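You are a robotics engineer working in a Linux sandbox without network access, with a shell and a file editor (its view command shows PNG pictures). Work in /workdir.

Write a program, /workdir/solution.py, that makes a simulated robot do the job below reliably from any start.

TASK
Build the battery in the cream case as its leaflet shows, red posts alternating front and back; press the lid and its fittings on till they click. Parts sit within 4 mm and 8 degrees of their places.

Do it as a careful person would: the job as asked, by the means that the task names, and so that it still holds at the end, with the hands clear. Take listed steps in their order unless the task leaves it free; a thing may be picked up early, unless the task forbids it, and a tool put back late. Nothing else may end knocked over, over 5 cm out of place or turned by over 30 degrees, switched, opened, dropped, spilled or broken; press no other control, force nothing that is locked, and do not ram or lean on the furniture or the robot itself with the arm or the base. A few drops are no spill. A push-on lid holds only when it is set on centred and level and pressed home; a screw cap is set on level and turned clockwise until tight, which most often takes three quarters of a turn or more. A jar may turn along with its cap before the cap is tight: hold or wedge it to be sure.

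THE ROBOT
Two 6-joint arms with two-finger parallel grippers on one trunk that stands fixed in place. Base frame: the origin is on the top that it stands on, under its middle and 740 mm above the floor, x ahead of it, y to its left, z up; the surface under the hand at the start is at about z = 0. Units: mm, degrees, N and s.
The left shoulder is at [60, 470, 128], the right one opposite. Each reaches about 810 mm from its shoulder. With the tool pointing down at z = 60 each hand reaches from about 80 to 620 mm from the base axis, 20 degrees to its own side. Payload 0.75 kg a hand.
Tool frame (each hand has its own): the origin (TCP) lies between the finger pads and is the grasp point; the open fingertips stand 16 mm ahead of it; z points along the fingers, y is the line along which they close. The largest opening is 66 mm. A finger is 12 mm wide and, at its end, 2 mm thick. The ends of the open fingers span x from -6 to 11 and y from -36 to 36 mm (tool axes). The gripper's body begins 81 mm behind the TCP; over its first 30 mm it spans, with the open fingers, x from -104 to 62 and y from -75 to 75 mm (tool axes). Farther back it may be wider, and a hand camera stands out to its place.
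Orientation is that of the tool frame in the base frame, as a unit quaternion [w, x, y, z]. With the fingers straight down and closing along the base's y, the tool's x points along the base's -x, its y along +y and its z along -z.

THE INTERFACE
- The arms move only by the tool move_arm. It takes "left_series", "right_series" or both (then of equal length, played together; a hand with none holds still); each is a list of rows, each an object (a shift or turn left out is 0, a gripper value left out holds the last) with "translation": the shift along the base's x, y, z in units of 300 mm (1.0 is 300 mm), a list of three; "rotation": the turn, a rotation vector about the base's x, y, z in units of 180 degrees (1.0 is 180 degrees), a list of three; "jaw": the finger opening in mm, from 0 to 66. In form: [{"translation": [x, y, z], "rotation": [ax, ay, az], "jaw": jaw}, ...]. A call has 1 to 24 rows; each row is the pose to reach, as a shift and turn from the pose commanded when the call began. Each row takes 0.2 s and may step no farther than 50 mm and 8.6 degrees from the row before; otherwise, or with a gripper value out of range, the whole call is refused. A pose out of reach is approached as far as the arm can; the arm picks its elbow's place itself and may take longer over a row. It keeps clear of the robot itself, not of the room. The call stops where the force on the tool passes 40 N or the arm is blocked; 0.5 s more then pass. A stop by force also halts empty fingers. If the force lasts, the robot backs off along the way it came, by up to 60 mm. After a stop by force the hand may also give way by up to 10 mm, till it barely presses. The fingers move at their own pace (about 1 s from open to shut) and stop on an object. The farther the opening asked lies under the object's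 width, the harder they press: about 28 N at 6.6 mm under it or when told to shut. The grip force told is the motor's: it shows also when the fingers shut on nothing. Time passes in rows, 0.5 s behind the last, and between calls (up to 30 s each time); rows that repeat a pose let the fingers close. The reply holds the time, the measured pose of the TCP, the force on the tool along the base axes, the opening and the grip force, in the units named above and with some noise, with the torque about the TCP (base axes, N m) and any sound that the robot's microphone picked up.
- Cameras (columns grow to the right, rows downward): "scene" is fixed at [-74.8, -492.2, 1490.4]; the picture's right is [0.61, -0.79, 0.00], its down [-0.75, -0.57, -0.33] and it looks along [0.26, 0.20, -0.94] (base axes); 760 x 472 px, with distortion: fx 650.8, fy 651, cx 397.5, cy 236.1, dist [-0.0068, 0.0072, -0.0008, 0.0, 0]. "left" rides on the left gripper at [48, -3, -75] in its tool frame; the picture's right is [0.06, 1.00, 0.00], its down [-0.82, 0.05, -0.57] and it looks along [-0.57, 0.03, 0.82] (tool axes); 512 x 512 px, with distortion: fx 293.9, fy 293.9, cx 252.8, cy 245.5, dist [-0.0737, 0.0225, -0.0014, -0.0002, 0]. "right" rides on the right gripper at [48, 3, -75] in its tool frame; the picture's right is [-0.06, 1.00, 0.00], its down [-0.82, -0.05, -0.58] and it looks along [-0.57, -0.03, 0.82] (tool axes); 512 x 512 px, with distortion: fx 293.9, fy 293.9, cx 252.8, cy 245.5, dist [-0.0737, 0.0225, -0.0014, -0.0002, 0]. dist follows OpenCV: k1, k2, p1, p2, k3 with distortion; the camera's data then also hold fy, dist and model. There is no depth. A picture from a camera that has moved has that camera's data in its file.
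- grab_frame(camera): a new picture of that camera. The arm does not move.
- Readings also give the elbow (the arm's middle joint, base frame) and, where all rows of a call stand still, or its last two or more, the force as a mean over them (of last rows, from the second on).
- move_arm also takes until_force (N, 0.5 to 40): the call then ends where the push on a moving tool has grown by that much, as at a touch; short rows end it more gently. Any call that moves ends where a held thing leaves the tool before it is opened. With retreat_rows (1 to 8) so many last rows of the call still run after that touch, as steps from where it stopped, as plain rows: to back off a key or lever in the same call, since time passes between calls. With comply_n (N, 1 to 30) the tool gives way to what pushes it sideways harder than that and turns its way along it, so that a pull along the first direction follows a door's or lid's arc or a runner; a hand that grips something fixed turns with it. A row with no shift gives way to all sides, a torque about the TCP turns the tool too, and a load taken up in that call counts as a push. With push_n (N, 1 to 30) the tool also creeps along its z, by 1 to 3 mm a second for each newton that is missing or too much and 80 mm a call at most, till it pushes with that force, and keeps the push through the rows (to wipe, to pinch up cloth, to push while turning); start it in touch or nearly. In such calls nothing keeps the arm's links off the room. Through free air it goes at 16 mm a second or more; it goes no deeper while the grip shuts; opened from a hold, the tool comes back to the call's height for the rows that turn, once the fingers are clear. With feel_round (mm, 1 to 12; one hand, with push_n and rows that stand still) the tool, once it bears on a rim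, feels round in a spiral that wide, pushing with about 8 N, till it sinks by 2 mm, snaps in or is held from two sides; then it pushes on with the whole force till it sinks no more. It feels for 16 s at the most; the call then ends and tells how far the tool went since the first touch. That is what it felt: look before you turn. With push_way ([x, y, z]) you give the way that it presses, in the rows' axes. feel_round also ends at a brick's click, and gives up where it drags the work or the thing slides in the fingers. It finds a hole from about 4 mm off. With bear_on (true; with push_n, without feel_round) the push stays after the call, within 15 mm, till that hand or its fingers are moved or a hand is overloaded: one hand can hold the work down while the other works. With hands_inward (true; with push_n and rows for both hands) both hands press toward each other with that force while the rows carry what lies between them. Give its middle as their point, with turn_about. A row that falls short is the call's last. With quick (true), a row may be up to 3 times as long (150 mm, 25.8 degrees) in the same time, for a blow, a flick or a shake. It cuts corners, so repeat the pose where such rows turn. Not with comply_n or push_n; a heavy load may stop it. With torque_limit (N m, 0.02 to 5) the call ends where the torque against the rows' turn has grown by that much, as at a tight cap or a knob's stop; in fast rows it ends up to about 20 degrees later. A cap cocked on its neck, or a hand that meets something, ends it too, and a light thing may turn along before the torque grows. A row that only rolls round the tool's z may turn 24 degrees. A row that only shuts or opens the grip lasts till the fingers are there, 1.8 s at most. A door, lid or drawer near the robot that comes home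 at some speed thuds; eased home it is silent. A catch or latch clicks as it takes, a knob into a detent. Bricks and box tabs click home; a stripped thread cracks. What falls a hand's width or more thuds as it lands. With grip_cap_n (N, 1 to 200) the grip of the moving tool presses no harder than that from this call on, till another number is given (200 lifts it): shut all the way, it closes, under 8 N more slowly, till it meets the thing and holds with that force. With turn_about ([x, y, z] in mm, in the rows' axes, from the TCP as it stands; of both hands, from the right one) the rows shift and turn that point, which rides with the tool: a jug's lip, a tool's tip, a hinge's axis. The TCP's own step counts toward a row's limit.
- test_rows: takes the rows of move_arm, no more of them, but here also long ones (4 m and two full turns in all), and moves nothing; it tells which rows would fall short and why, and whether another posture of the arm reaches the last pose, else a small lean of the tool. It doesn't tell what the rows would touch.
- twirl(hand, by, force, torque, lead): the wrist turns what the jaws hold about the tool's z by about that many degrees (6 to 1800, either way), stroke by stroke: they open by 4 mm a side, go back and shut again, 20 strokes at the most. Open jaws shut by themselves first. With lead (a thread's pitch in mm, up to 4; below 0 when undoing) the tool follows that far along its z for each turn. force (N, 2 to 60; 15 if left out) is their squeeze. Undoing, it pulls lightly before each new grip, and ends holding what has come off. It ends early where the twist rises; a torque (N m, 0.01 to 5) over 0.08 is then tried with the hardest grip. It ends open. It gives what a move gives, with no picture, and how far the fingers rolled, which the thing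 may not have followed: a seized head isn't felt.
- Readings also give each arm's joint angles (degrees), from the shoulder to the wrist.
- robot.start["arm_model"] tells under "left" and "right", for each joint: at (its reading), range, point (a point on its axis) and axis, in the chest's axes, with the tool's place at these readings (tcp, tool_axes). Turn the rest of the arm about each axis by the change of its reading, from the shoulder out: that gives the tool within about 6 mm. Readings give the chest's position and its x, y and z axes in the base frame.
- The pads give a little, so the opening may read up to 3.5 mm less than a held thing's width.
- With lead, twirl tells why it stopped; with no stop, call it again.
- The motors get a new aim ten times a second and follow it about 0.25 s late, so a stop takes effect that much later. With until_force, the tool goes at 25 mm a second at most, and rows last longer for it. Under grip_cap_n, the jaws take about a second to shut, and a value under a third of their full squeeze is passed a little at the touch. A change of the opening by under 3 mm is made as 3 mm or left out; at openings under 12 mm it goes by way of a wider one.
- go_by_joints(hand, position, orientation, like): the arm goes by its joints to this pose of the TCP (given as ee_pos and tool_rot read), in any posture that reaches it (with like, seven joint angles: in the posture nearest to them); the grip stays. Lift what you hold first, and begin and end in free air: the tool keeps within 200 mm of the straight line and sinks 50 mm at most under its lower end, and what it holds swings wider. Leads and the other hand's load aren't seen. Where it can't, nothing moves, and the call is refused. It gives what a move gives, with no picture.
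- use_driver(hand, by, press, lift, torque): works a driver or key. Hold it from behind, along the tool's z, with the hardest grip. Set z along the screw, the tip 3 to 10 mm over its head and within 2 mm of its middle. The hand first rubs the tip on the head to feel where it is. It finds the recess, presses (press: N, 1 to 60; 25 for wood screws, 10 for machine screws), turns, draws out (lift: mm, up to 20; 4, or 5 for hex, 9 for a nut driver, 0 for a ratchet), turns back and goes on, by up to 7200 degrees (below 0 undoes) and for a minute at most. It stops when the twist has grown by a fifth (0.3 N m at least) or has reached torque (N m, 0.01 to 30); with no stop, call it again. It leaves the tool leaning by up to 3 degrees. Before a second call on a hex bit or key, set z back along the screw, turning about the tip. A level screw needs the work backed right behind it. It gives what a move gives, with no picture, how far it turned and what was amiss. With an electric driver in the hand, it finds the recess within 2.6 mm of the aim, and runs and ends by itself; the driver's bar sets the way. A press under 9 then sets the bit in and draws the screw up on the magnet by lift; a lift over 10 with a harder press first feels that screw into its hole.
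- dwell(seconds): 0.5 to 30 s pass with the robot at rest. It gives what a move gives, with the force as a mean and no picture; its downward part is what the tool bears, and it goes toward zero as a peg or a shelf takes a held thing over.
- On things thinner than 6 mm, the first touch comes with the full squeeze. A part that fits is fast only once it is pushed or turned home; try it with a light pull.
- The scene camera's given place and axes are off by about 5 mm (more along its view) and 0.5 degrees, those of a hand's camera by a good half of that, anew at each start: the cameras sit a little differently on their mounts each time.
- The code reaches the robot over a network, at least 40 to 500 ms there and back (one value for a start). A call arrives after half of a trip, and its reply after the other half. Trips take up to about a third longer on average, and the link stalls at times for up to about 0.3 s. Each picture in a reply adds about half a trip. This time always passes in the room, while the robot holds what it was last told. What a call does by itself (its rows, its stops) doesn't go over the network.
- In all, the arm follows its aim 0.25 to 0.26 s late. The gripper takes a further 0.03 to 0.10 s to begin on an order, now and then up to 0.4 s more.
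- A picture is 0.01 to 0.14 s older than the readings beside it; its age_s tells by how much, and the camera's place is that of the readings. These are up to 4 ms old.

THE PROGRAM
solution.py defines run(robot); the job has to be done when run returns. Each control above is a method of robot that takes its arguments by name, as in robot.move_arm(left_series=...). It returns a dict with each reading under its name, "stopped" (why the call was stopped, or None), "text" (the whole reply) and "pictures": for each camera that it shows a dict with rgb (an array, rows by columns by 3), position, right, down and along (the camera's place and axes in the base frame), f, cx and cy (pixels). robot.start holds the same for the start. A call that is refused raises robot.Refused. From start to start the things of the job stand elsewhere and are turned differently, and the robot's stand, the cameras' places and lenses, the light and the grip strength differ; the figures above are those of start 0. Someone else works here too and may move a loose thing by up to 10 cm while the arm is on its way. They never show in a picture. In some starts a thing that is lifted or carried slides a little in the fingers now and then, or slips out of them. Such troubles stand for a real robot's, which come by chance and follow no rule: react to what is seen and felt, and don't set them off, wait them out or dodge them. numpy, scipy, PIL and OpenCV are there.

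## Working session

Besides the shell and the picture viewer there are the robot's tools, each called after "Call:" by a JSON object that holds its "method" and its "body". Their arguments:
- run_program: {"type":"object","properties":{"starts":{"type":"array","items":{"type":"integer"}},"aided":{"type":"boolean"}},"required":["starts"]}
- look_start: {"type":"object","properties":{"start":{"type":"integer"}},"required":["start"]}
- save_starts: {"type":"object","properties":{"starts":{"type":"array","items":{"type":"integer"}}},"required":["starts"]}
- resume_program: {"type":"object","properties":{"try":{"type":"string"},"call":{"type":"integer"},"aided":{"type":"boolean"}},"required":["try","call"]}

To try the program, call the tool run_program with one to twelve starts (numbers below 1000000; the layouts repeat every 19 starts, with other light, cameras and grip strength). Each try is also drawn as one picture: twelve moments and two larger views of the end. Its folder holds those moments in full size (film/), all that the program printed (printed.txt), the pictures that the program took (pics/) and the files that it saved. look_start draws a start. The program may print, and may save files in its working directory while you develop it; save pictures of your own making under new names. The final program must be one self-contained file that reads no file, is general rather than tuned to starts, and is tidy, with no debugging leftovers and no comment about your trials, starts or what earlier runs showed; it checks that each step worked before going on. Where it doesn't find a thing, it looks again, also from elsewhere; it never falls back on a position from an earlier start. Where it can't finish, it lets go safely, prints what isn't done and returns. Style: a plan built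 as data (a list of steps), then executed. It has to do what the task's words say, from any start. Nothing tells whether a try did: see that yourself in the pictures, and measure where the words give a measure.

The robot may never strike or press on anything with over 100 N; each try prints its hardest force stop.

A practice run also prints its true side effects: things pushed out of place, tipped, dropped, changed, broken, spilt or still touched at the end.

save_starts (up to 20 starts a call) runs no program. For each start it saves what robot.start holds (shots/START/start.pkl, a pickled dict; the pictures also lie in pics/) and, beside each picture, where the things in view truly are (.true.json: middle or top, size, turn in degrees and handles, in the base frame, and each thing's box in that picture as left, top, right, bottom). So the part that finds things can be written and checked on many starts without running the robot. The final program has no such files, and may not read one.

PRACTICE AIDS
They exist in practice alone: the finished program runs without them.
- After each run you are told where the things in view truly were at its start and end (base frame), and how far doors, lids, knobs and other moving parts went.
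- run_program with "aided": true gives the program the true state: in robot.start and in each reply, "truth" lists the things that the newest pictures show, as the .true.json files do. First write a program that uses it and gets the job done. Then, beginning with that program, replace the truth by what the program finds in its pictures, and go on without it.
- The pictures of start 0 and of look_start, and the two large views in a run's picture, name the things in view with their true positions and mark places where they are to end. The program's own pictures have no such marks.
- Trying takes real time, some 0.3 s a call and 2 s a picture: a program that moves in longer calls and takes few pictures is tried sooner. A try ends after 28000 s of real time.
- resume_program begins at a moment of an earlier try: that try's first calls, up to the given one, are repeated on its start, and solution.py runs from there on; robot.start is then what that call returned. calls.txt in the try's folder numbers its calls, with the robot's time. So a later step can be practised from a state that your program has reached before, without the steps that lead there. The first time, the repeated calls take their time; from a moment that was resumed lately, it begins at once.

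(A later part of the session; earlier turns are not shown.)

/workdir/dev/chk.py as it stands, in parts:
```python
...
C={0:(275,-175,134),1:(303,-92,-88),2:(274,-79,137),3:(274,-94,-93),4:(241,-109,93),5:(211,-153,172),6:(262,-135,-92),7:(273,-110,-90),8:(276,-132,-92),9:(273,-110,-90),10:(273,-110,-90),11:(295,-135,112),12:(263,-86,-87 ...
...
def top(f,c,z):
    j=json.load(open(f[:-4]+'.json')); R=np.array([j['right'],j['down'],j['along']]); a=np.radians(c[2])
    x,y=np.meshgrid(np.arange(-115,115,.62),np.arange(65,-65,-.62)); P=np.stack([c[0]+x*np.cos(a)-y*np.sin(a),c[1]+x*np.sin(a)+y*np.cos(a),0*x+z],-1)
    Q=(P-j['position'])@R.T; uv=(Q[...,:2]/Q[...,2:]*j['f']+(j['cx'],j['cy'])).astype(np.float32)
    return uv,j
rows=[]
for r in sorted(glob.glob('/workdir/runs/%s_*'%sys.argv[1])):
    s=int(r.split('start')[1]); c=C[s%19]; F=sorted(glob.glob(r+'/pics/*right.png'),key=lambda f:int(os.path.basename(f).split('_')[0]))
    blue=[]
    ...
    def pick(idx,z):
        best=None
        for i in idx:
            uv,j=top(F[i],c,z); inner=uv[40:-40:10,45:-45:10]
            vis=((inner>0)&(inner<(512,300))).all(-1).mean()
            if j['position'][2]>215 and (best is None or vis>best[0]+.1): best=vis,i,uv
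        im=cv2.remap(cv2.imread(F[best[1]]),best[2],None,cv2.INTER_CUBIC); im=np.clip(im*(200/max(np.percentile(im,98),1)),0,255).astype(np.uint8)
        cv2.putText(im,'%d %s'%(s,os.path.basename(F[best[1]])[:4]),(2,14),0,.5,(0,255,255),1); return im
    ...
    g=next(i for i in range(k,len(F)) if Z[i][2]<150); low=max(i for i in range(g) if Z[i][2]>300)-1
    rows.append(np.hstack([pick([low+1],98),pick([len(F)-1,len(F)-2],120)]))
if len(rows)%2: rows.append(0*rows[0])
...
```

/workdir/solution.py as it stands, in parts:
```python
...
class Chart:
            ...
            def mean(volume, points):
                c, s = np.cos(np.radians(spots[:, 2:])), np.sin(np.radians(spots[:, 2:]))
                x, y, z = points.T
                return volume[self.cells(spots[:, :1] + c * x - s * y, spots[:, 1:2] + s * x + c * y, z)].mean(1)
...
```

Call:
{"method": "run_program", "body": {"starts": [419,420,421,422,423,424,425,426,427,428]}}

```text
start 419: the program ran to its end; ended at 1480 s after 1038 calls; force stops 0; side effects: none; picture: runs/071_start419/film.png
truly, at the start (base frame, mm): empty battery case middle [303.0, -93.0, 46.0], turned -88.0 degrees; plate pack middle [269.0, 170.0, 60.0], turned -87.0 degrees; plate pack middle [477.0, 60.0, 52.0], turned 176.0 degrees; plate pack middle [131.0, -44.0, 52.0], turned -66.0 degrees; plate pack middle [194.0, 285.0, 52.0], turned 21.0 degrees; plate pack middle [98.0, 188.0, 52.0], turned -84.0 degrees; plate pack middle [66.0, 80.0, 52.0], turned -119.0 degrees; cell link middle [406.0, -257.0, 5.0], turned 60.0 degrees; cell link middle [539.0, -408.0, 5.0], turned 94.0 degrees; cell link middle [235.0, -404.0, 5.0], turned 83.0 degrees; cell link middle [338.0, -435.0, 5.0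], turned 134.0 degrees; cell link middle [333.0, -356.0, 5.0], turned -28.0 degrees; terminal pillar middle [281.0, -514.0, 20.0], turned -72.0 degrees; blue battery lid middle [435.0, -103.0, 20.0], turned -82.0 degrees; yellow vent strip middle [20.0, -282.0, 10.0], turned -38.0 degrees; yellow vent strip middle [214.0, -227.0, 10.0], turned 150.0 degrees
truly, at the end (base frame, mm): empty battery case middle [305.0, -90.0, 46.0], turned -88.0 degrees; plate pack middle [305.0, -104.0, 57.0], turned 91.0 degrees; plate pack middle [304.0, -47.0, 57.0], turned 92.0 degrees; plate pack middle [303.0, -20.0, 57.0], turned -88.0 degrees; plate pack middle [308.0, -160.0, 57.0], turned 92.0 degrees; plate pack middle [307.0, -132.0, 57.0], turned -88.0 degrees; plate pack middle [305.0, -76.0, 57.0], turned -89.0 degrees; blue battery lid middle [305.0, -90.0, 108.0], turned -88.0 degrees; yellow vent strip middle [313.0, -48.0, 129.0], turned 91.0 degrees; yellow vent strip middle [316.0, -132.0, 129.0], turned -88.0 degrees; red post cap middle [281.0, -21.0, 127.0], turned 135.0 degrees; black post cap middle [285.0, -161.0, 127.0], turned -121.0 degrees; refilled battery middle [298.0, 480.0, 58.0], turned -90.0 degrees; red terminal boot middle [343.0, 350.0, 15.0], turned -90.0 degrees; brass thumb nut middle [284.0, 350.0, 6.0], turned -90.0 degrees; black terminal boot middle [343.0, 294.0, 15.0], turned -90.0 degrees
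Setback with the pack in cell 1: the pack slipped out of the fingers.
Setback with the pack in cell 6: the pack slipped out of the fingers.
Setback with the link from cell 4 to 5: the link slipped out of the fingers.
The battery is built.

start 420: the program ran to its end; ended at 1212 s after 885 calls; force stops 0; side effects: none; picture: runs/071_start420/film.png
truly, at the start (base frame, mm): empty battery case middle [274.0, -79.0, 46.0], turned 137.0 degrees; plate pack middle [132.0, 77.0, 52.0], turned 140.0 degrees; plate pack middle [272.0, 255.0, 52.0], turned 140.0 degrees; plate pack middle [54.0, 158.0, 52.0], turned -177.0 degrees; plate pack middle [467.0, 61.0, 52.0], turned -29.0 degrees; plate pack middle [481.0, 201.0, 52.0], turned 144.0 degrees; plate pack middle [371.0, 60.0, 60.0], turned -90.0 degrees; cell link middle [372.0, -487.0, 5.0], turned -91.0 degrees; cell link middle [298.0, -352.0, 5.0], turned 45.0 degrees; cell link middle [466.0, -336.0, 5.0], turned 139.0 degrees; cell link middle [367.0, -302.0, 5.0], turned -3.0 degrees; cell link middle [169.0, -278.0, 5.0], turned -91.0 degrees; terminal pillar middle [253.0, -292.0, 20.0], turned -137.0 degrees; terminal pillar middle [369.0, -248.0, 20.0], turned 94.0 degrees; blue battery lid middle [445.0, -119.0, 20.0], turned -90.0 degrees; yellow vent strip middle [303.0, -226.0, 10.0], turned -172.0 degrees
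truly, at the end (base frame, mm): empty battery case middle [274.0, -78.0, 46.0], turned 136.0 degrees; plate pack middle [265.0, -68.0, 57.0], turned -44.0 degrees; plate pack middle [245.0, -48.0, 57.0], turned 137.0 degrees; plate pack middle [305.0, -107.0, 57.0], turned -44.0 degrees; plate pack middle [224.0, -28.0, 57.0], turned -44.0 degrees; plate pack middle [285.0, -87.0, 57.0], turned 136.0 degrees; cell link middle [270.0, -41.0, 98.0], turned -44.0 degrees; cell link middle [259.0, -93.0, 98.0], turned 136.0 degrees; cell link middle [300.0, -131.0, 98.0], turned -44.0 degrees; terminal pillar middle [341.0, -109.0, 113.0], turned 60.0 degrees; blue battery lid middle [274.0, -77.0, 108.0], turned 136.0 degrees; yellow vent strip middle [238.0, -55.0, 129.0], turned -44.0 degrees; yellow vent strip middle [298.0, -113.0, 129.0], turned 136.0 degrees; green charge eye middle [282.0, -49.0, 127.0], turned 120.0 degrees; red post cap middle [340.0, -110.0, 127.0], turned -135.0 degrees; black post cap middle [239.0, -13.0, 127.0], turned 151.0 degrees
Setback with the link from cell 5 to 6: the link is not where it was.
The battery is built.

start 421: the program ran to its end; ended at 1365 s after 1058 calls; force stops 0; side effects: none; picture: runs/071_start421/film.png
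truly, at the start (base frame, mm): empty battery case middle [274.0, -94.0, 46.0], turned -93.0 degrees; plate pack middle [432.0, 68.0, 52.0], turned 17.0 degrees; plate pack middle [430.0, 234.0, 52.0], turned -12.0 degrees; plate pack middle [184.0, -23.0, 52.0], turned 164.0 degrees; plate pack middle [547.0, 139.0, 52.0], turned 82.0 degrees; plate pack middle [326.0, 130.0, 60.0], turned -89.0 degrees; plate pack middle [360.0, -49.0, 52.0], turned 179.0 degrees; cell link middle [316.0, -238.0, 5.0], turned 172.0 degrees; cell link middle [130.0, -254.0, 5.0], turned -152.0 degrees; cell link middle [75.0, -341.0, 5.0], turned -97.0 degrees; cell link middle [352.0, -297.0, 5.0], turned -95.0 degrees; terminal pillar middle [357.0, -501.0, 20.0], turned 63.0 degrees; terminal pillar middle [250.0, -357.0, 20.0], turned 167.0 degrees; blue battery lid middle [433.0, -110.0, 20.0], turned -90.0 degrees; yellow vent strip middle [464.0, -412.0, 10.0], turned -28.0 degrees; yellow vent strip middle [355.0, -170.0, 10.0], turned -92.0 degrees
truly, at the end (base frame, mm): empty battery case middle [275.0, -92.0, 46.0], turned -93.0 degrees; plate pack middle [271.0, -162.0, 57.0], turned 87.0 degrees; plate pack middle [279.0, -23.0, 57.0], turned -93.0 degrees; plate pack middle [278.0, -50.0, 57.0], turned 87.0 degrees; plate pack middle [275.0, -106.0, 57.0], turned 87.0 degrees; plate pack middle [275.0, -78.0, 57.0], turned -93.0 degrees; blue battery lid middle [275.0, -92.0, 108.0], turned -93.0 degrees; yellow vent strip middle [286.0, -51.0, 129.0], turned 87.0 degrees; yellow vent strip middle [281.0, -135.0, 129.0], turned -93.0 degrees; green charge eye middle [248.0, -105.0, 127.0], turned -33.0 degrees; red post cap middle [257.0, -21.0, 127.0],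 turned -52.0 degrees; black post cap middle [249.0, -161.0, 127.0], turned 13.0 degrees; refilled battery middle [298.0, 480.0, 58.0], turned -90.0 degrees; red terminal boot middle [343.0, 350.0, 15.0], turned -90.0 degrees; brass thumb nut middle [284.0, 350.0, 6.0], turned -90.0 degrees; terminal spacer middle [230.0, 350.0, 5.0], turned -90.0 degrees
Setback with the link from cell 4 to 5: the link slipped out of the fingers.
Setback with the lid: the lid is not where it was.
The battery is built.

start 422: the program ran to its end; ended at 1308 s after 1025 calls; force stops 0; side effects: none; picture: runs/071_start422/film.png
truly, at the start (base frame, mm): empty battery case middle [242.0, -108.0, 46.0], turned 93.0 degrees; plate pack middle [240.0, 232.0, 52.0], turned -95.0 degrees; plate pack middle [180.0, 176.0, 56.0], turned 114.0 degrees; plate pack middle [464.0, 109.0, 52.0], turned -5.0 degrees; plate pack middle [509.0, 209.0, 52.0], turned 59.0 degrees; plate pack middle [154.0, 29.0, 52.0], turned -44.0 degrees; plate pack middle [371.0, 60.0, 60.0], turned -90.0 degrees; cell link middle [125.0, -64.0, 5.0], turned 79.0 degrees; cell link middle [87.0, -160.0, 5.0], turned 63.0 degrees; cell link middle [393.0, -543.0, 5.0], turned 119.0 degrees; cell link middle [333.0, -497.0, 5.0], turned -27.0 degrees; cell link middle [64.0, -345.0, 5.0], turned 42.0 degrees; terminal pillar middle [185.0, -369.0, 20.0], turned -127.0 degrees; terminal pillar middle [116.0, -360.0, 20.0], turned 177.0 degrees; blue battery lid middle [393.0, -108.0, 20.0], turned -63.0 degrees; yellow vent strip middle [318.0, -257.0, 10.0], turned 175.0 degrees
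truly, at the end (base frame, mm): empty battery case middle [241.0, -109.0, 46.0], turned 93.0 degrees; plate pack middle [239.0, -95.0, 57.0], turned -87.0 degrees; plate pack middle [238.0, -68.0, 57.0], turned 93.0 degrees; plate pack middle [238.0, -38.0, 57.0], turned -87.0 degrees; cell link middle [261.0, -79.0, 98.0], turned -87.0 degrees; blue battery lid middle [241.0, -109.0, 108.0], turned 93.0 degrees; yellow vent strip middle [234.0, -151.0, 129.0], turned 93.0 degrees; yellow vent strip middle [230.0, -67.0, 129.0], turned -88.0 degrees; green charge eye middle [266.0, -94.0, 127.0], turned -169.0 degrees; red post cap middle [266.0, -178.0, 127.0], turned -119.0 degrees; black post cap middle [260.0, -38.0, 127.0], turned 42.0 degrees; refilled battery middle [298.0, 480.0, 58.0], turned -90.0 degrees; red terminal boot middle [343.0, 350.0, 15.0], turned -90.0 degrees; brass thumb nut middle [284.0, 350.0, 6.0], turned -90.0 degrees; terminal spacer middle [230.0, 350.0, 5.0], turned -90.0 degrees; black terminal boot middle [343.0, 294.0, 15.0], turned -90.0 degrees
The battery is built.

start 423: the program ran to its end; ended at 1764 s after 1116 calls; force stops 3, the hardest at 44 N; side effects: none; picture: runs/071_start423/film.png
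truly, at the start (base frame, mm): empty battery case middle [211.0, -153.0, 46.0], turned 172.0 degrees; plate pack middle [178.0, 197.0, 56.0], turned 92.0 degrees; plate pack middle [265.0, 122.0, 60.0], turned -90.0 degrees; plate pack middle [481.0, 125.0, 52.0], turned 150.0 degrees; plate pack middle [165.0, 119.0, 52.0], turned -152.0 degrees; plate pack middle [90.0, -47.0, 52.0], turned 4.0 degrees; plate pack middle [283.0, -24.0, 52.0], turned -159.0 degrees; cell link middle [418.0, -360.0, 5.0], turned 108.0 degrees; cell link middle [292.0, -323.0, 5.0], turned -134.0 degrees; cell link middle [121.0, -301.0, 5.0], turned 47.0 degrees; cell link middle [202.0, -302.0, 5.0], turned -174.0 degrees; cell link middle [181.0, -363.0, 5.0], turned 75.0 degrees; terminal pillar middle [362.0, -350.0, 20.0], turned 138.0 degrees; terminal pillar middle [415.0, -275.0, 20.0], turned 83.0 degrees; blue battery lid middle [382.0, -99.0, 20.0], turned -93.0 degrees; yellow vent strip middle [480.0, -258.0, 10.0], turned -89.0 degrees
truly, at the end (base frame, mm): empty battery case middle [219.0, -140.0, 46.0], turned 170.0 degrees; plate pack middle [260.0, -147.0, 57.0], turned -9.0 degrees; plate pack middle [178.0, -133.0, 57.0], turned 171.0 degrees; plate pack middle [206.0, -137.0, 57.0], turned -10.0 degrees; plate pack middle [233.0, -142.0, 57.0], turned 171.0 degrees; plate pack middle [150.0, -128.0, 57.0], turned -10.0 degrees; plate pack middle [289.0, -152.0, 57.0], turned 171.0 degrees; cell link middle [160.0, -152.0, 98.0], turned -9.0 degrees; cell link middle [215.0, -161.0, 98.0], turned -10.0 degrees; terminal pillar middle [153.0, -107.0, 113.0], turned 169.0 degrees; terminal pillar middle [292.0, -129.0, 113.0], turned 42.0 degrees; blue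 battery lid middle [219.0, -140.0, 108.0], turned 171.0 degrees; yellow vent strip middle [176.0, -142.0, 129.0], turned 170.0 degrees; yellow vent strip middle [259.0, -156.0, 129.0], turned -10.0 degrees; green charge eye middle [209.0, -112.0, 127.0], turned -179.0 degrees; red post cap middle [292.0, -130.0, 127.0], turned -145.0 degrees
Setback with the pack in cell 1: the case is not where it was.
Setback with the pack in cell 1: something is in the way of the pack.
Setback with the pack in cell 1: the pack slipped out of the fingers.
Setback with the pack in cell 2: something is in the way of the pack.
Setback with the pack in cell 2: something is in the way of the pack.
Setback with the pack in cell 6: the pack is not where it was.
Setback with the pillar on cell 1: the pillar slipped out of the fingers.
Setback with the pillar on cell 6: the pillar slipped out of the fingers.
The battery is built.

start 424: the program ran to its end; ended at 1302 s after 993 calls; force stops 0; side effects: none; picture: runs/071_start424/film.png
truly, at the start (base frame, mm): empty battery case middle [262.0, -135.0, 46.0], turned -92.0 degrees; plate pack middle [459.0, 145.0, 52.0], turned 10.0 degrees; plate pack middle [167.0, 89.0, 52.0], turned -35.0 degrees; plate pack middle [140.0, -181.0, 52.0], turned -164.0 degrees; plate pack middle [161.0, 242.0, 52.0], turned 59.0 degrees; plate pack middle [480.0, 51.0, 52.0], turned -162.0 degrees; plate pack middle [241.0, 13.0, 52.0], turned 97.0 degrees; cell link middle [385.0, -261.0, 5.0], turned 160.0 degrees; cell link middle [352.0, -324.0, 5.0], turned 16.0 degrees; cell link middle [58.0, -191.0, 5.0], turned -30.0 degrees; cell link middle [170.0, 7.0, 5.0], turned -100.0 degrees; cell link middle [206.0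, -532.0, 5.0], turned -11.0 degrees; terminal pillar middle [228.0, -285.0, 20.0], turned 47.0 degrees; terminal pillar middle [185.0, -471.0, 20.0], turned -9.0 degrees; blue battery lid middle [460.0, -119.0, 20.0], turned -93.0 degrees; yellow vent strip middle [142.0, -60.0, 10.0], turned -21.0 degrees
truly, at the end (base frame, mm): empty battery case middle [262.0, -134.0, 46.0], turned -92.0 degrees; terminal pillar middle [236.0, -203.0, 113.0], turned 104.0 degrees; terminal pillar middle [243.0, -63.0, 113.0], turned 138.0 degrees; blue battery lid middle [262.0, -134.0, 108.0], turned -93.0 degrees; yellow vent strip middle [269.0, -176.0, 129.0], turned 87.0 degrees; yellow vent strip middle [273.0, -92.0, 129.0], turned -93.0 degrees; green charge eye middle [235.0, -147.0, 127.0], turned 10.0 degrees; red post cap middle [243.0, -63.0, 127.0], turned -123.0 degrees; black post cap middle [237.0, -203.0, 127.0], turned -35.0 degrees; refilled battery middle [298.0, 480.0, 58.0], turned -90.0 degrees; red terminal boot middle [343.0, 350.0, 15.0], turned -90.0 degrees; brass thumb nut middle [284.0, 350.0, 6.0], turned -90.0 degrees; black terminal boot middle [343.0, 294.0, 15.0], turned -90.0 degrees; terminal spacer middle [230.0, 350.0, 5.0], turned -90.0 degrees; brass thumb nut middle [284.0, 294.0, 6.0], turned -90.0 degrees; white vent filter middle [403.0, 322.0, 9.0], turned -90.0 degrees
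The battery is built.

start 425: the program ran to its end; ended at 1017 s after 858 calls; force stops 0; side effects: none; picture: runs/071_start425/film.png
truly, at the start (base frame, mm): empty battery case middle [273.0, -110.0, 46.0], turned -90.0 degrees; plate pack middle [140.0, -15.0, 52.0], turned 67.0 degrees; plate pack middle [98.0, 78.0, 52.0], turned -103.0 degrees; plate pack middle [188.0, -236.0, 52.0], turned -109.0 degrees; plate pack middle [458.0, 180.0, 52.0], turned 26.0 degrees; plate pack middle [123.0, 247.0, 52.0], turned 125.0 degrees; plate pack middle [355.0, -112.0, 52.0], turned 175.0 degrees; cell link middle [25.0, -336.0, 5.0], turned 40.0 degrees; cell link middle [133.0, -81.0, 5.0], turned -150.0 degrees; cell link middle [487.0, -331.0, 5.0], turned 123.0 degrees; cell link middle [397.0, -424.0, 5.0], turned 168.0 degrees; cell link middle [345.0, -371.0, 5.0], turned -133.0 degrees; terminal pillar middle [305.0, -438.0, 20.0], turned -120.0 degrees; terminal pillar middle [293.0, -280.0, 20.0], turned -165.0 degrees; blue battery lid middle [447.0, -106.0, 20.0], turned -89.0 degrees; yellow vent strip middle [189.0, -120.0, 10.0], turned 101.0 degrees
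truly, at the end (base frame, mm): empty battery case middle [274.0, -112.0, 46.0], turned -90.0 degrees; plate pack middle [275.0, -97.0, 57.0], turned -90.0 degrees; plate pack middle [273.0, -69.0, 57.0], turned 90.0 degrees; plate pack middle [273.0, -41.0, 57.0], turned -90.0 degrees; plate pack middle [274.0, -182.0, 57.0], turned 91.0 degrees; plate pack middle [273.0, -126.0, 57.0], turned 90.0 degrees; plate pack middle [274.0, -153.0, 57.0], turned -90.0 degrees; cell link middle [297.0, -167.0, 98.0], turned -89.0 degrees; cell link middle [252.0, -83.0, 98.0], turned -90.0 degrees; terminal pillar middle [251.0, -41.0, 113.0], turned -180.0 degrees; blue battery lid middle [274.0, -112.0, 108.0], turned -90.0 degrees; yellow vent strip middle [283.0, -153.0, 129.0], turned -90.0 degrees; yellow vent strip middle [283.0, -69.0, 129.0], turned -90.0 degrees; green charge eye middle [248.0, -126.0, 128.0], turned 32.0 degrees; red post cap middle [252.0, -42.0, 127.0], turned 56.0 degrees; black post cap middle [252.0, -182.0, 127.0], turned -120.0 degrees
The battery is built.

start 426: the program ran to its end; ended at 1254 s after 895 calls; force stops 0; side effects: none; picture: runs/071_start426/film.png
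truly, at the start (base frame, mm): empty battery case middle [276.0, -132.0, 46.0], turned -92.0 degrees; plate pack middle [136.0, 219.0, 52.0], turned -20.0 degrees; plate pack middle [494.0, 175.0, 52.0], turned -24.0 degrees; plate pack middle [101.0, -78.0, 52.0], turned 19.0 degrees; plate pack middle [371.0, 184.0, 60.0], turned -90.0 degrees; plate pack middle [481.0, 80.0, 52.0], turned 170.0 degrees; plate pack middle [371.0, 60.0, 60.0], turned -90.0 degrees; cell link middle [381.0, -231.0, 5.0], turned 177.0 degrees; cell link middle [371.0, -402.0, 5.0], turned 113.0 degrees; cell link middle [489.0, -362.0, 5.0], turned -26.0 degrees; cell link middle [289.0, -481.0, 5.0], turned -88.0 degrees; cell link middle [189.0, -57.0, 5.0], turned -41.0 degrees; terminal pillar middle [110.0, -160.0, 20.0], turned -180.0 degrees; terminal pillar middle [242.0, 3.0, 20.0], turned -21.0 degrees; blue battery lid middle [456.0, -85.0, 20.0], turned -92.0 degrees; yellow vent strip middle [22.0, -269.0, 10.0], turned -159.0 degrees
truly, at the end (base frame, mm): empty battery case middle [278.0, -131.0, 46.0], turned -91.0 degrees; plate pack middle [279.0, -88.0, 57.0], turned 89.0 degrees; plate pack middle [277.0, -200.0, 57.0], turned 89.0 degrees; plate pack middle [279.0, -60.0, 57.0], turned -91.0 degrees; cell link middle [256.0, -102.0, 98.0], turned 89.0 degrees; terminal pillar middle [255.0, -200.0, 113.0], turned 38.0 degrees; blue battery lid middle [278.0, -131.0, 108.0], turned -91.0 degrees; yellow vent strip middle [288.0, -89.0, 129.0], turned 89.0 degrees; yellow vent strip middle [286.0, -173.0, 129.0], turned 89.0 degrees; green charge eye middle [252.0, -144.0, 127.0], turned 18.0 degrees; red post cap middle [257.0, -60.0, 127.0], turned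 45.0 degrees; black post cap middle [255.0, -200.0, 127.0], turned -58.0 degrees; refilled battery middle [298.0, 480.0, 58.0], turned -90.0 degrees; red terminal boot middle [343.0, 350.0, 15.0], turned -90.0 degrees; brass thumb nut middle [284.0, 350.0, 6.0], turned -90.0 degrees; terminal spacer middle [230.0, 350.0, 5.0], turned -90.0 degrees
The battery is built.

start 427: the program ran to its end; ended at 1766 s after 1423 calls; force stops 0; side effects: none; picture: runs/071_start427/film.png
truly, at the start (base frame, mm): empty battery case middle [273.0, -110.0, 46.0], turned -90.0 degrees; plate pack middle [106.0, 186.0, 52.0], turned -139.0 degrees; plate pack middle [181.0, 112.0, 56.0], turned 102.0 degrees; plate pack middle [232.0, 242.0, 52.0], turned -80.0 degrees; plate pack middle [396.0, 249.0, 56.0], turned -179.0 degrees; plate pack middle [453.0, 170.0, 52.0], turned -174.0 degrees; plate pack middle [175.0, -56.0, 52.0], turned -47.0 degrees; cell link middle [371.0, -309.0, 5.0], turned -118.0 degrees; cell link middle [259.0, -420.0, 5.0], turned -89.0 degrees; cell link middle [449.0, -393.0, 5.0], turned 8.0 degrees; cell link middle [175.0, -405.0, 5.0], turned 32.0 degrees; cell link middle [231.0, -516.0, 5.0], turned 41.0 degrees; terminal pillar middle [449.0, -327.0, 20.0], turned 87.0 degrees; terminal pillar middle [200.0, -351.0, 20.0], turned 155.0 degrees; blue battery lid middle [411.0, -115.0, 20.0], turned 85.0 degrees; yellow vent strip middle [283.0, -267.0, 10.0], turned -136.0 degrees
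truly, at the end (base frame, mm): empty battery case middle [274.0, -109.0, 46.0], turned -90.0 degrees; plate pack middle [274.0, -94.0, 57.0], turned -90.0 degrees; plate pack middle [273.0, -67.0, 57.0], turned 90.0 degrees; plate pack middle [273.0, -179.0, 57.0], turned 90.0 degrees; plate pack middle [273.0, -40.0, 57.0], turned -90.0 degrees; blue battery lid middle [274.0, -109.0, 108.0], turned -90.0 degrees; yellow vent strip middle [282.0, -151.0, 129.0], turned 90.0 degrees; yellow vent strip middle [283.0, -67.0, 129.0], turned -90.0 degrees; green charge eye middle [247.0, -123.0, 127.0], turned 55.0 degrees; red post cap middle [252.0, -39.0, 127.0], turned -12.0 degrees; black post cap middle [251.0, -179.0, 127.0], turned 18.0 degrees; refilled battery middle [298.0, 480.0, 58.0], turned -90.0 degrees; red terminal boot middle [343.0, 350.0, 15.0], turned -90.0 degrees; brass thumb nut middle [284.0, 350.0, 6.0], turned -90.0 degrees; black terminal boot middle [343.0, 294.0, 15.0], turned -90.0 degrees; terminal spacer middle [230.0, 350.0, 5.0], turned -90.0 degrees
Setback with the pack in cell 3: the pack cannot be seated as it is held.
Setback with the pack in cell 6: no pack is to be found.
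Setback with the link from cell 1 to 2: the link is not where it was.
The battery is built.

start 428: the program ran to its end; ended at 1576 s after 1004 calls; force stops 0; side effects: none; picture: runs/071_start428/film.png
truly, at the start (base frame, mm): empty battery case middle [273.0, -110.0, 46.0], turned -90.0 degrees; plate pack middle [164.0, 249.0, 52.0], turned -96.0 degrees; plate pack middle [113.0, 180.0, 52.0], turned -159.0 degrees; plate pack middle [118.0, -257.0, 52.0], turned 111.0 degrees; plate pack middle [423.0, 256.0, 52.0], turned 107.0 degrees; plate pack middle [168.0, -53.0, 52.0], turned -93.0 degrees; plate pack middle [520.0, 169.0, 52.0], turned -108.0 degrees; cell link middle [213.0, -239.0, 5.0], turned -17.0 degrees; cell link middle [336.0, -401.0, 5.0], turned -152.0 degrees; cell link middle [475.0, -392.0, 5.0], turned 168.0 degrees; cell link middle [251.0, -301.0, 5.0], turned -158.0 degrees; cell link middle [351.0, -136.0, 5.0], turned -151.0 degrees; terminal pillar middle [403.0, -383.0, 20.0], turned 82.0 degrees; terminal pillar middle [155.0, -194.0, 20.0], turned -65.0 degrees; blue battery lid middle [439.0, -96.0, 20.0], turned -92.0 degrees; yellow vent strip middle [431.0, -289.0, 10.0], turned 87.0 degrees
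truly, at the end (base frame, mm): empty battery case middle [272.0, -112.0, 46.0], turned -90.0 degrees; plate pack middle [272.0, -70.0, 57.0], turned 90.0 degrees; plate pack middle [272.0, -41.0, 57.0], turned -90.0 degrees; plate pack middle [272.0, -181.0, 57.0], turned 90.0 degrees; plate pack middle [272.0, -98.0, 57.0], turned -90.0 degrees; plate pack middle [272.0, -126.0, 57.0], turned 90.0 degrees; blue battery lid middle [272.0, -112.0, 108.0], turned -90.0 degrees; yellow vent strip middle [281.0, -154.0, 129.0], turned -90.0 degrees; yellow vent strip middle [281.0, -70.0, 129.0], turned 90.0 degrees; green charge eye middle [246.0, -126.0, 127.0], turned 175.0 degrees; red post cap middle [250.0, -42.0, 127.0], turned -23.0 degrees; black post cap middle [250.0, -182.0, 127.0], turned 142.0 degrees; refilled battery middle [298.0, 480.0, 58.0], turned -90.0 degrees; red terminal boot middle [343.0, 350.0, 15.0], turned -90.0 degrees; brass thumb nut middle [284.0, 350.0, 6.0], turned -90.0 degrees; black terminal boot middle [343.0, 294.0, 15.0], turned -90.0 degrees
Setback with the charge eye: the eye is not where it was.
The battery is built.
```

```bash
cd /workdir/dev; cat > chk2.py <<'E'
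import re
src=open('chk.py').read()
src=src.replace("    rows.append(np.hstack([pick([low+1],98),pick([len(F)-1,len(F)-2],120)]))",'''    def lidded(i):
        uv,j=top(F[i],c,110); q=uv[60:-60:6,70:-70:6].reshape(-1,2); q=q[((q>0)&(q<(511,300))).all(-1)].astype(int)
        if len(q)<150 or j['position'][2]<215: return None
        p=cv2.imread(F[i]).astype(float)[q[:,1],q[:,0]]; return (p[:,0]>1.45*p[:,2]+8).mean()>.12
    opened=[]
    for i in range(len(F)-1,0,-1):
        if lidded(i) is not None and not lidded(i): opened.append(i)
        if len(opened)==7: break
    rows.append(np.hstack([pick(opened,98),pick([len(F)-1,len(F)-2],120)]))''')
src=src.replace("c=C[s%19];","c={423:(219,-140,170)}.get(s,C[s%19]);")
exec(src)
E
python3 chk2.py 071; grep -n -i 'stop' ../runs/071_start423/calls.txt | head -5 | cut -c1-200; cmp ../solution.py ../runs/071_start428/solution.py && echo same
```

```text
same
```

View /tmp/a.png

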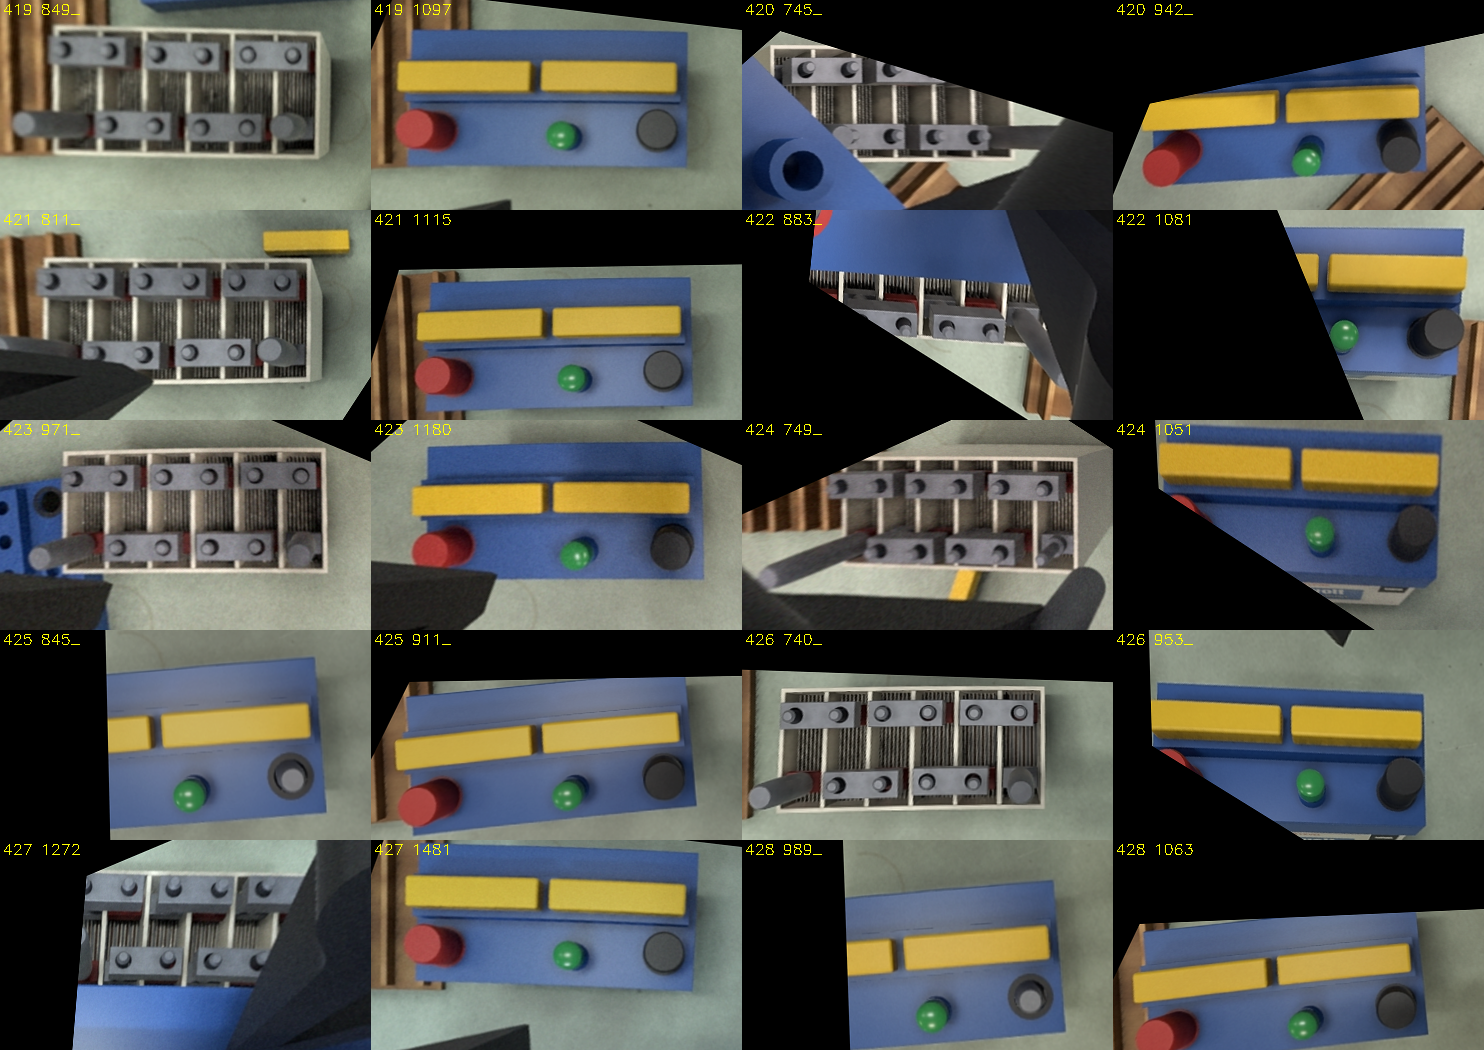

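View /workdir/runs/071_start423/film.png

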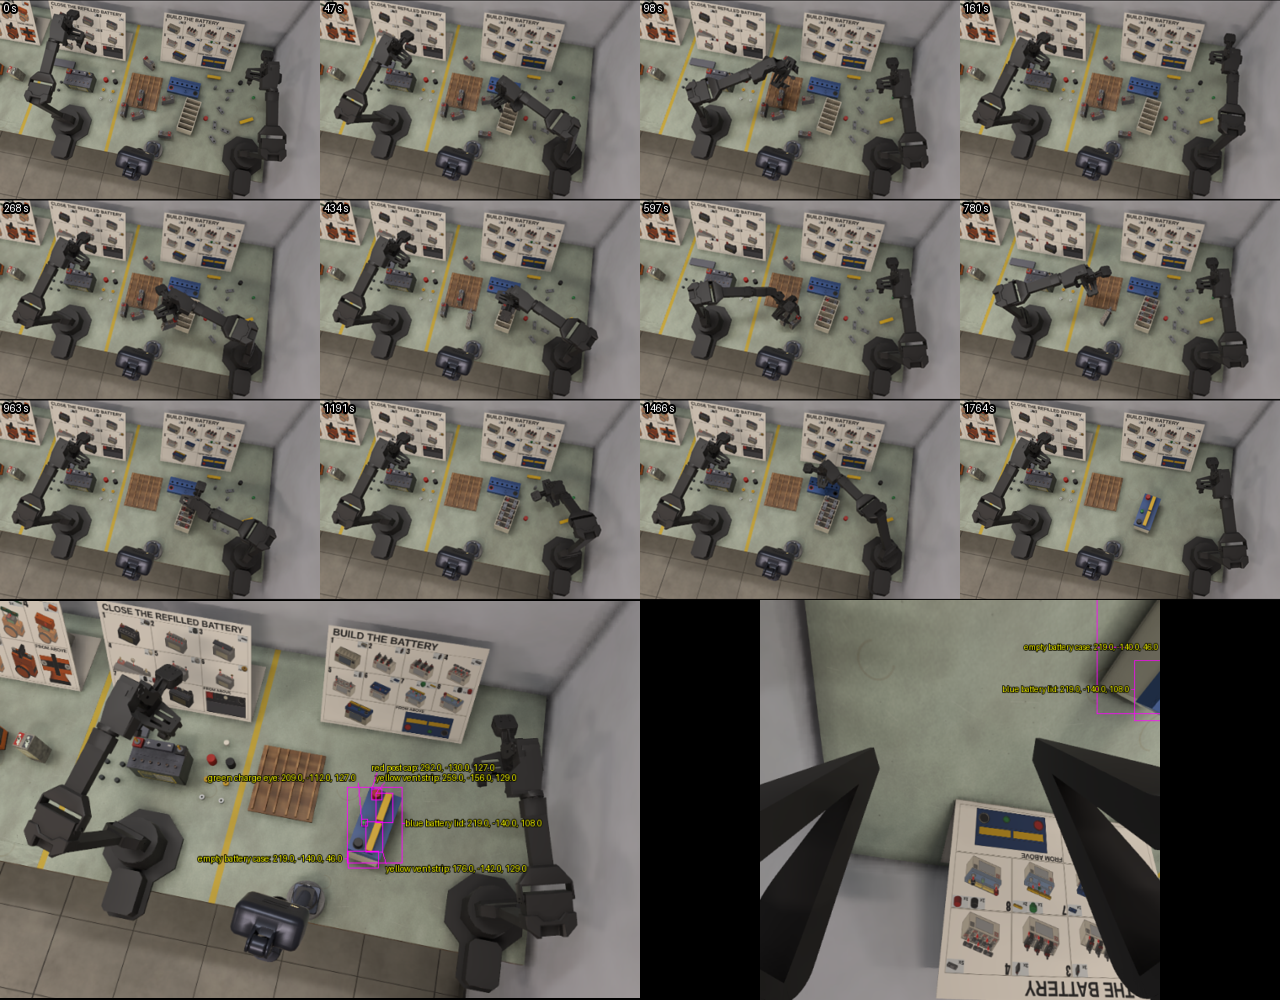

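View /workdir/runs/071_start427/film.png

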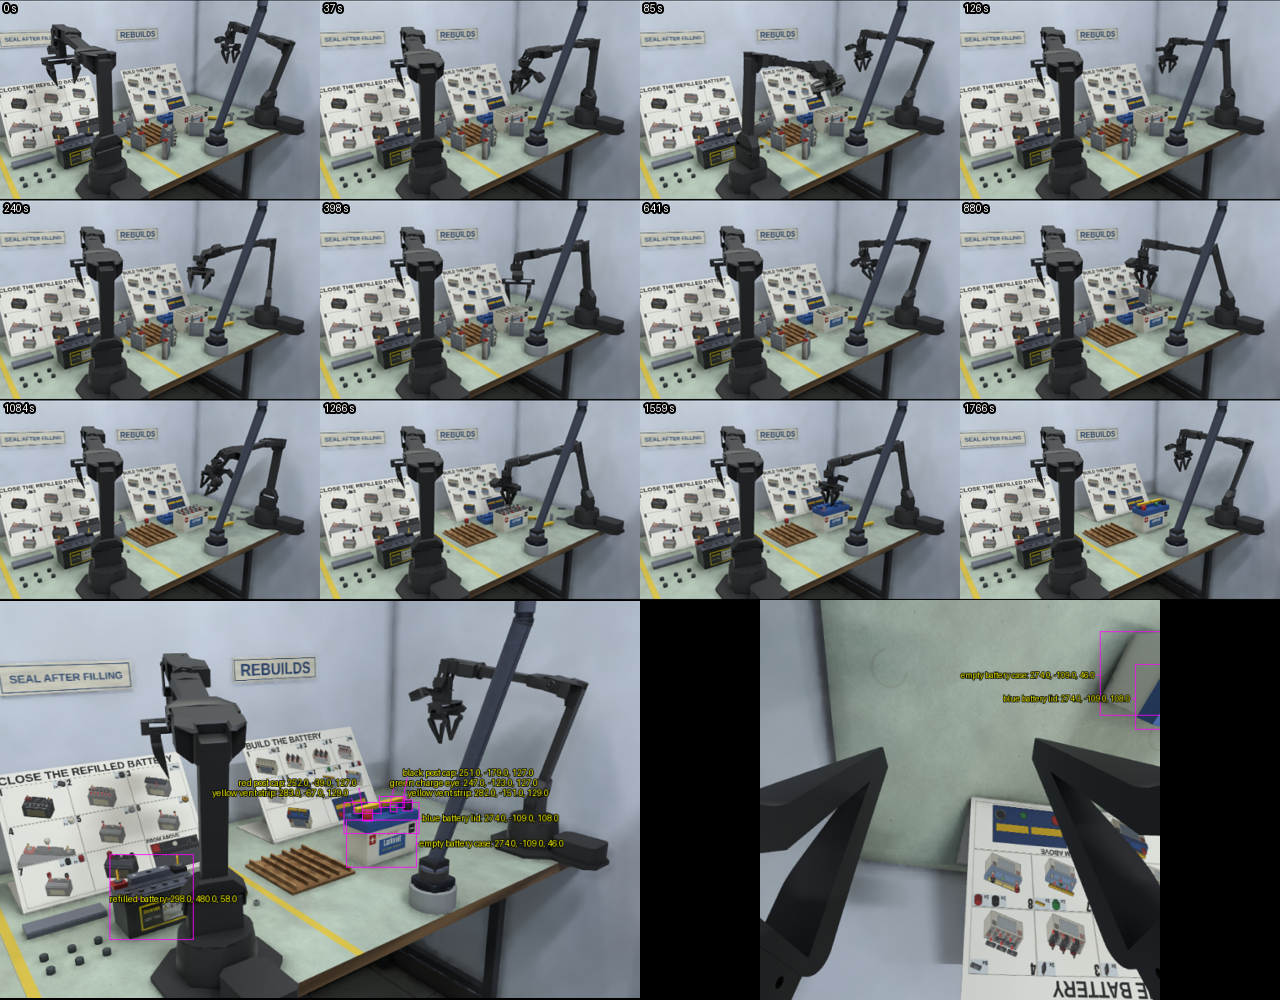

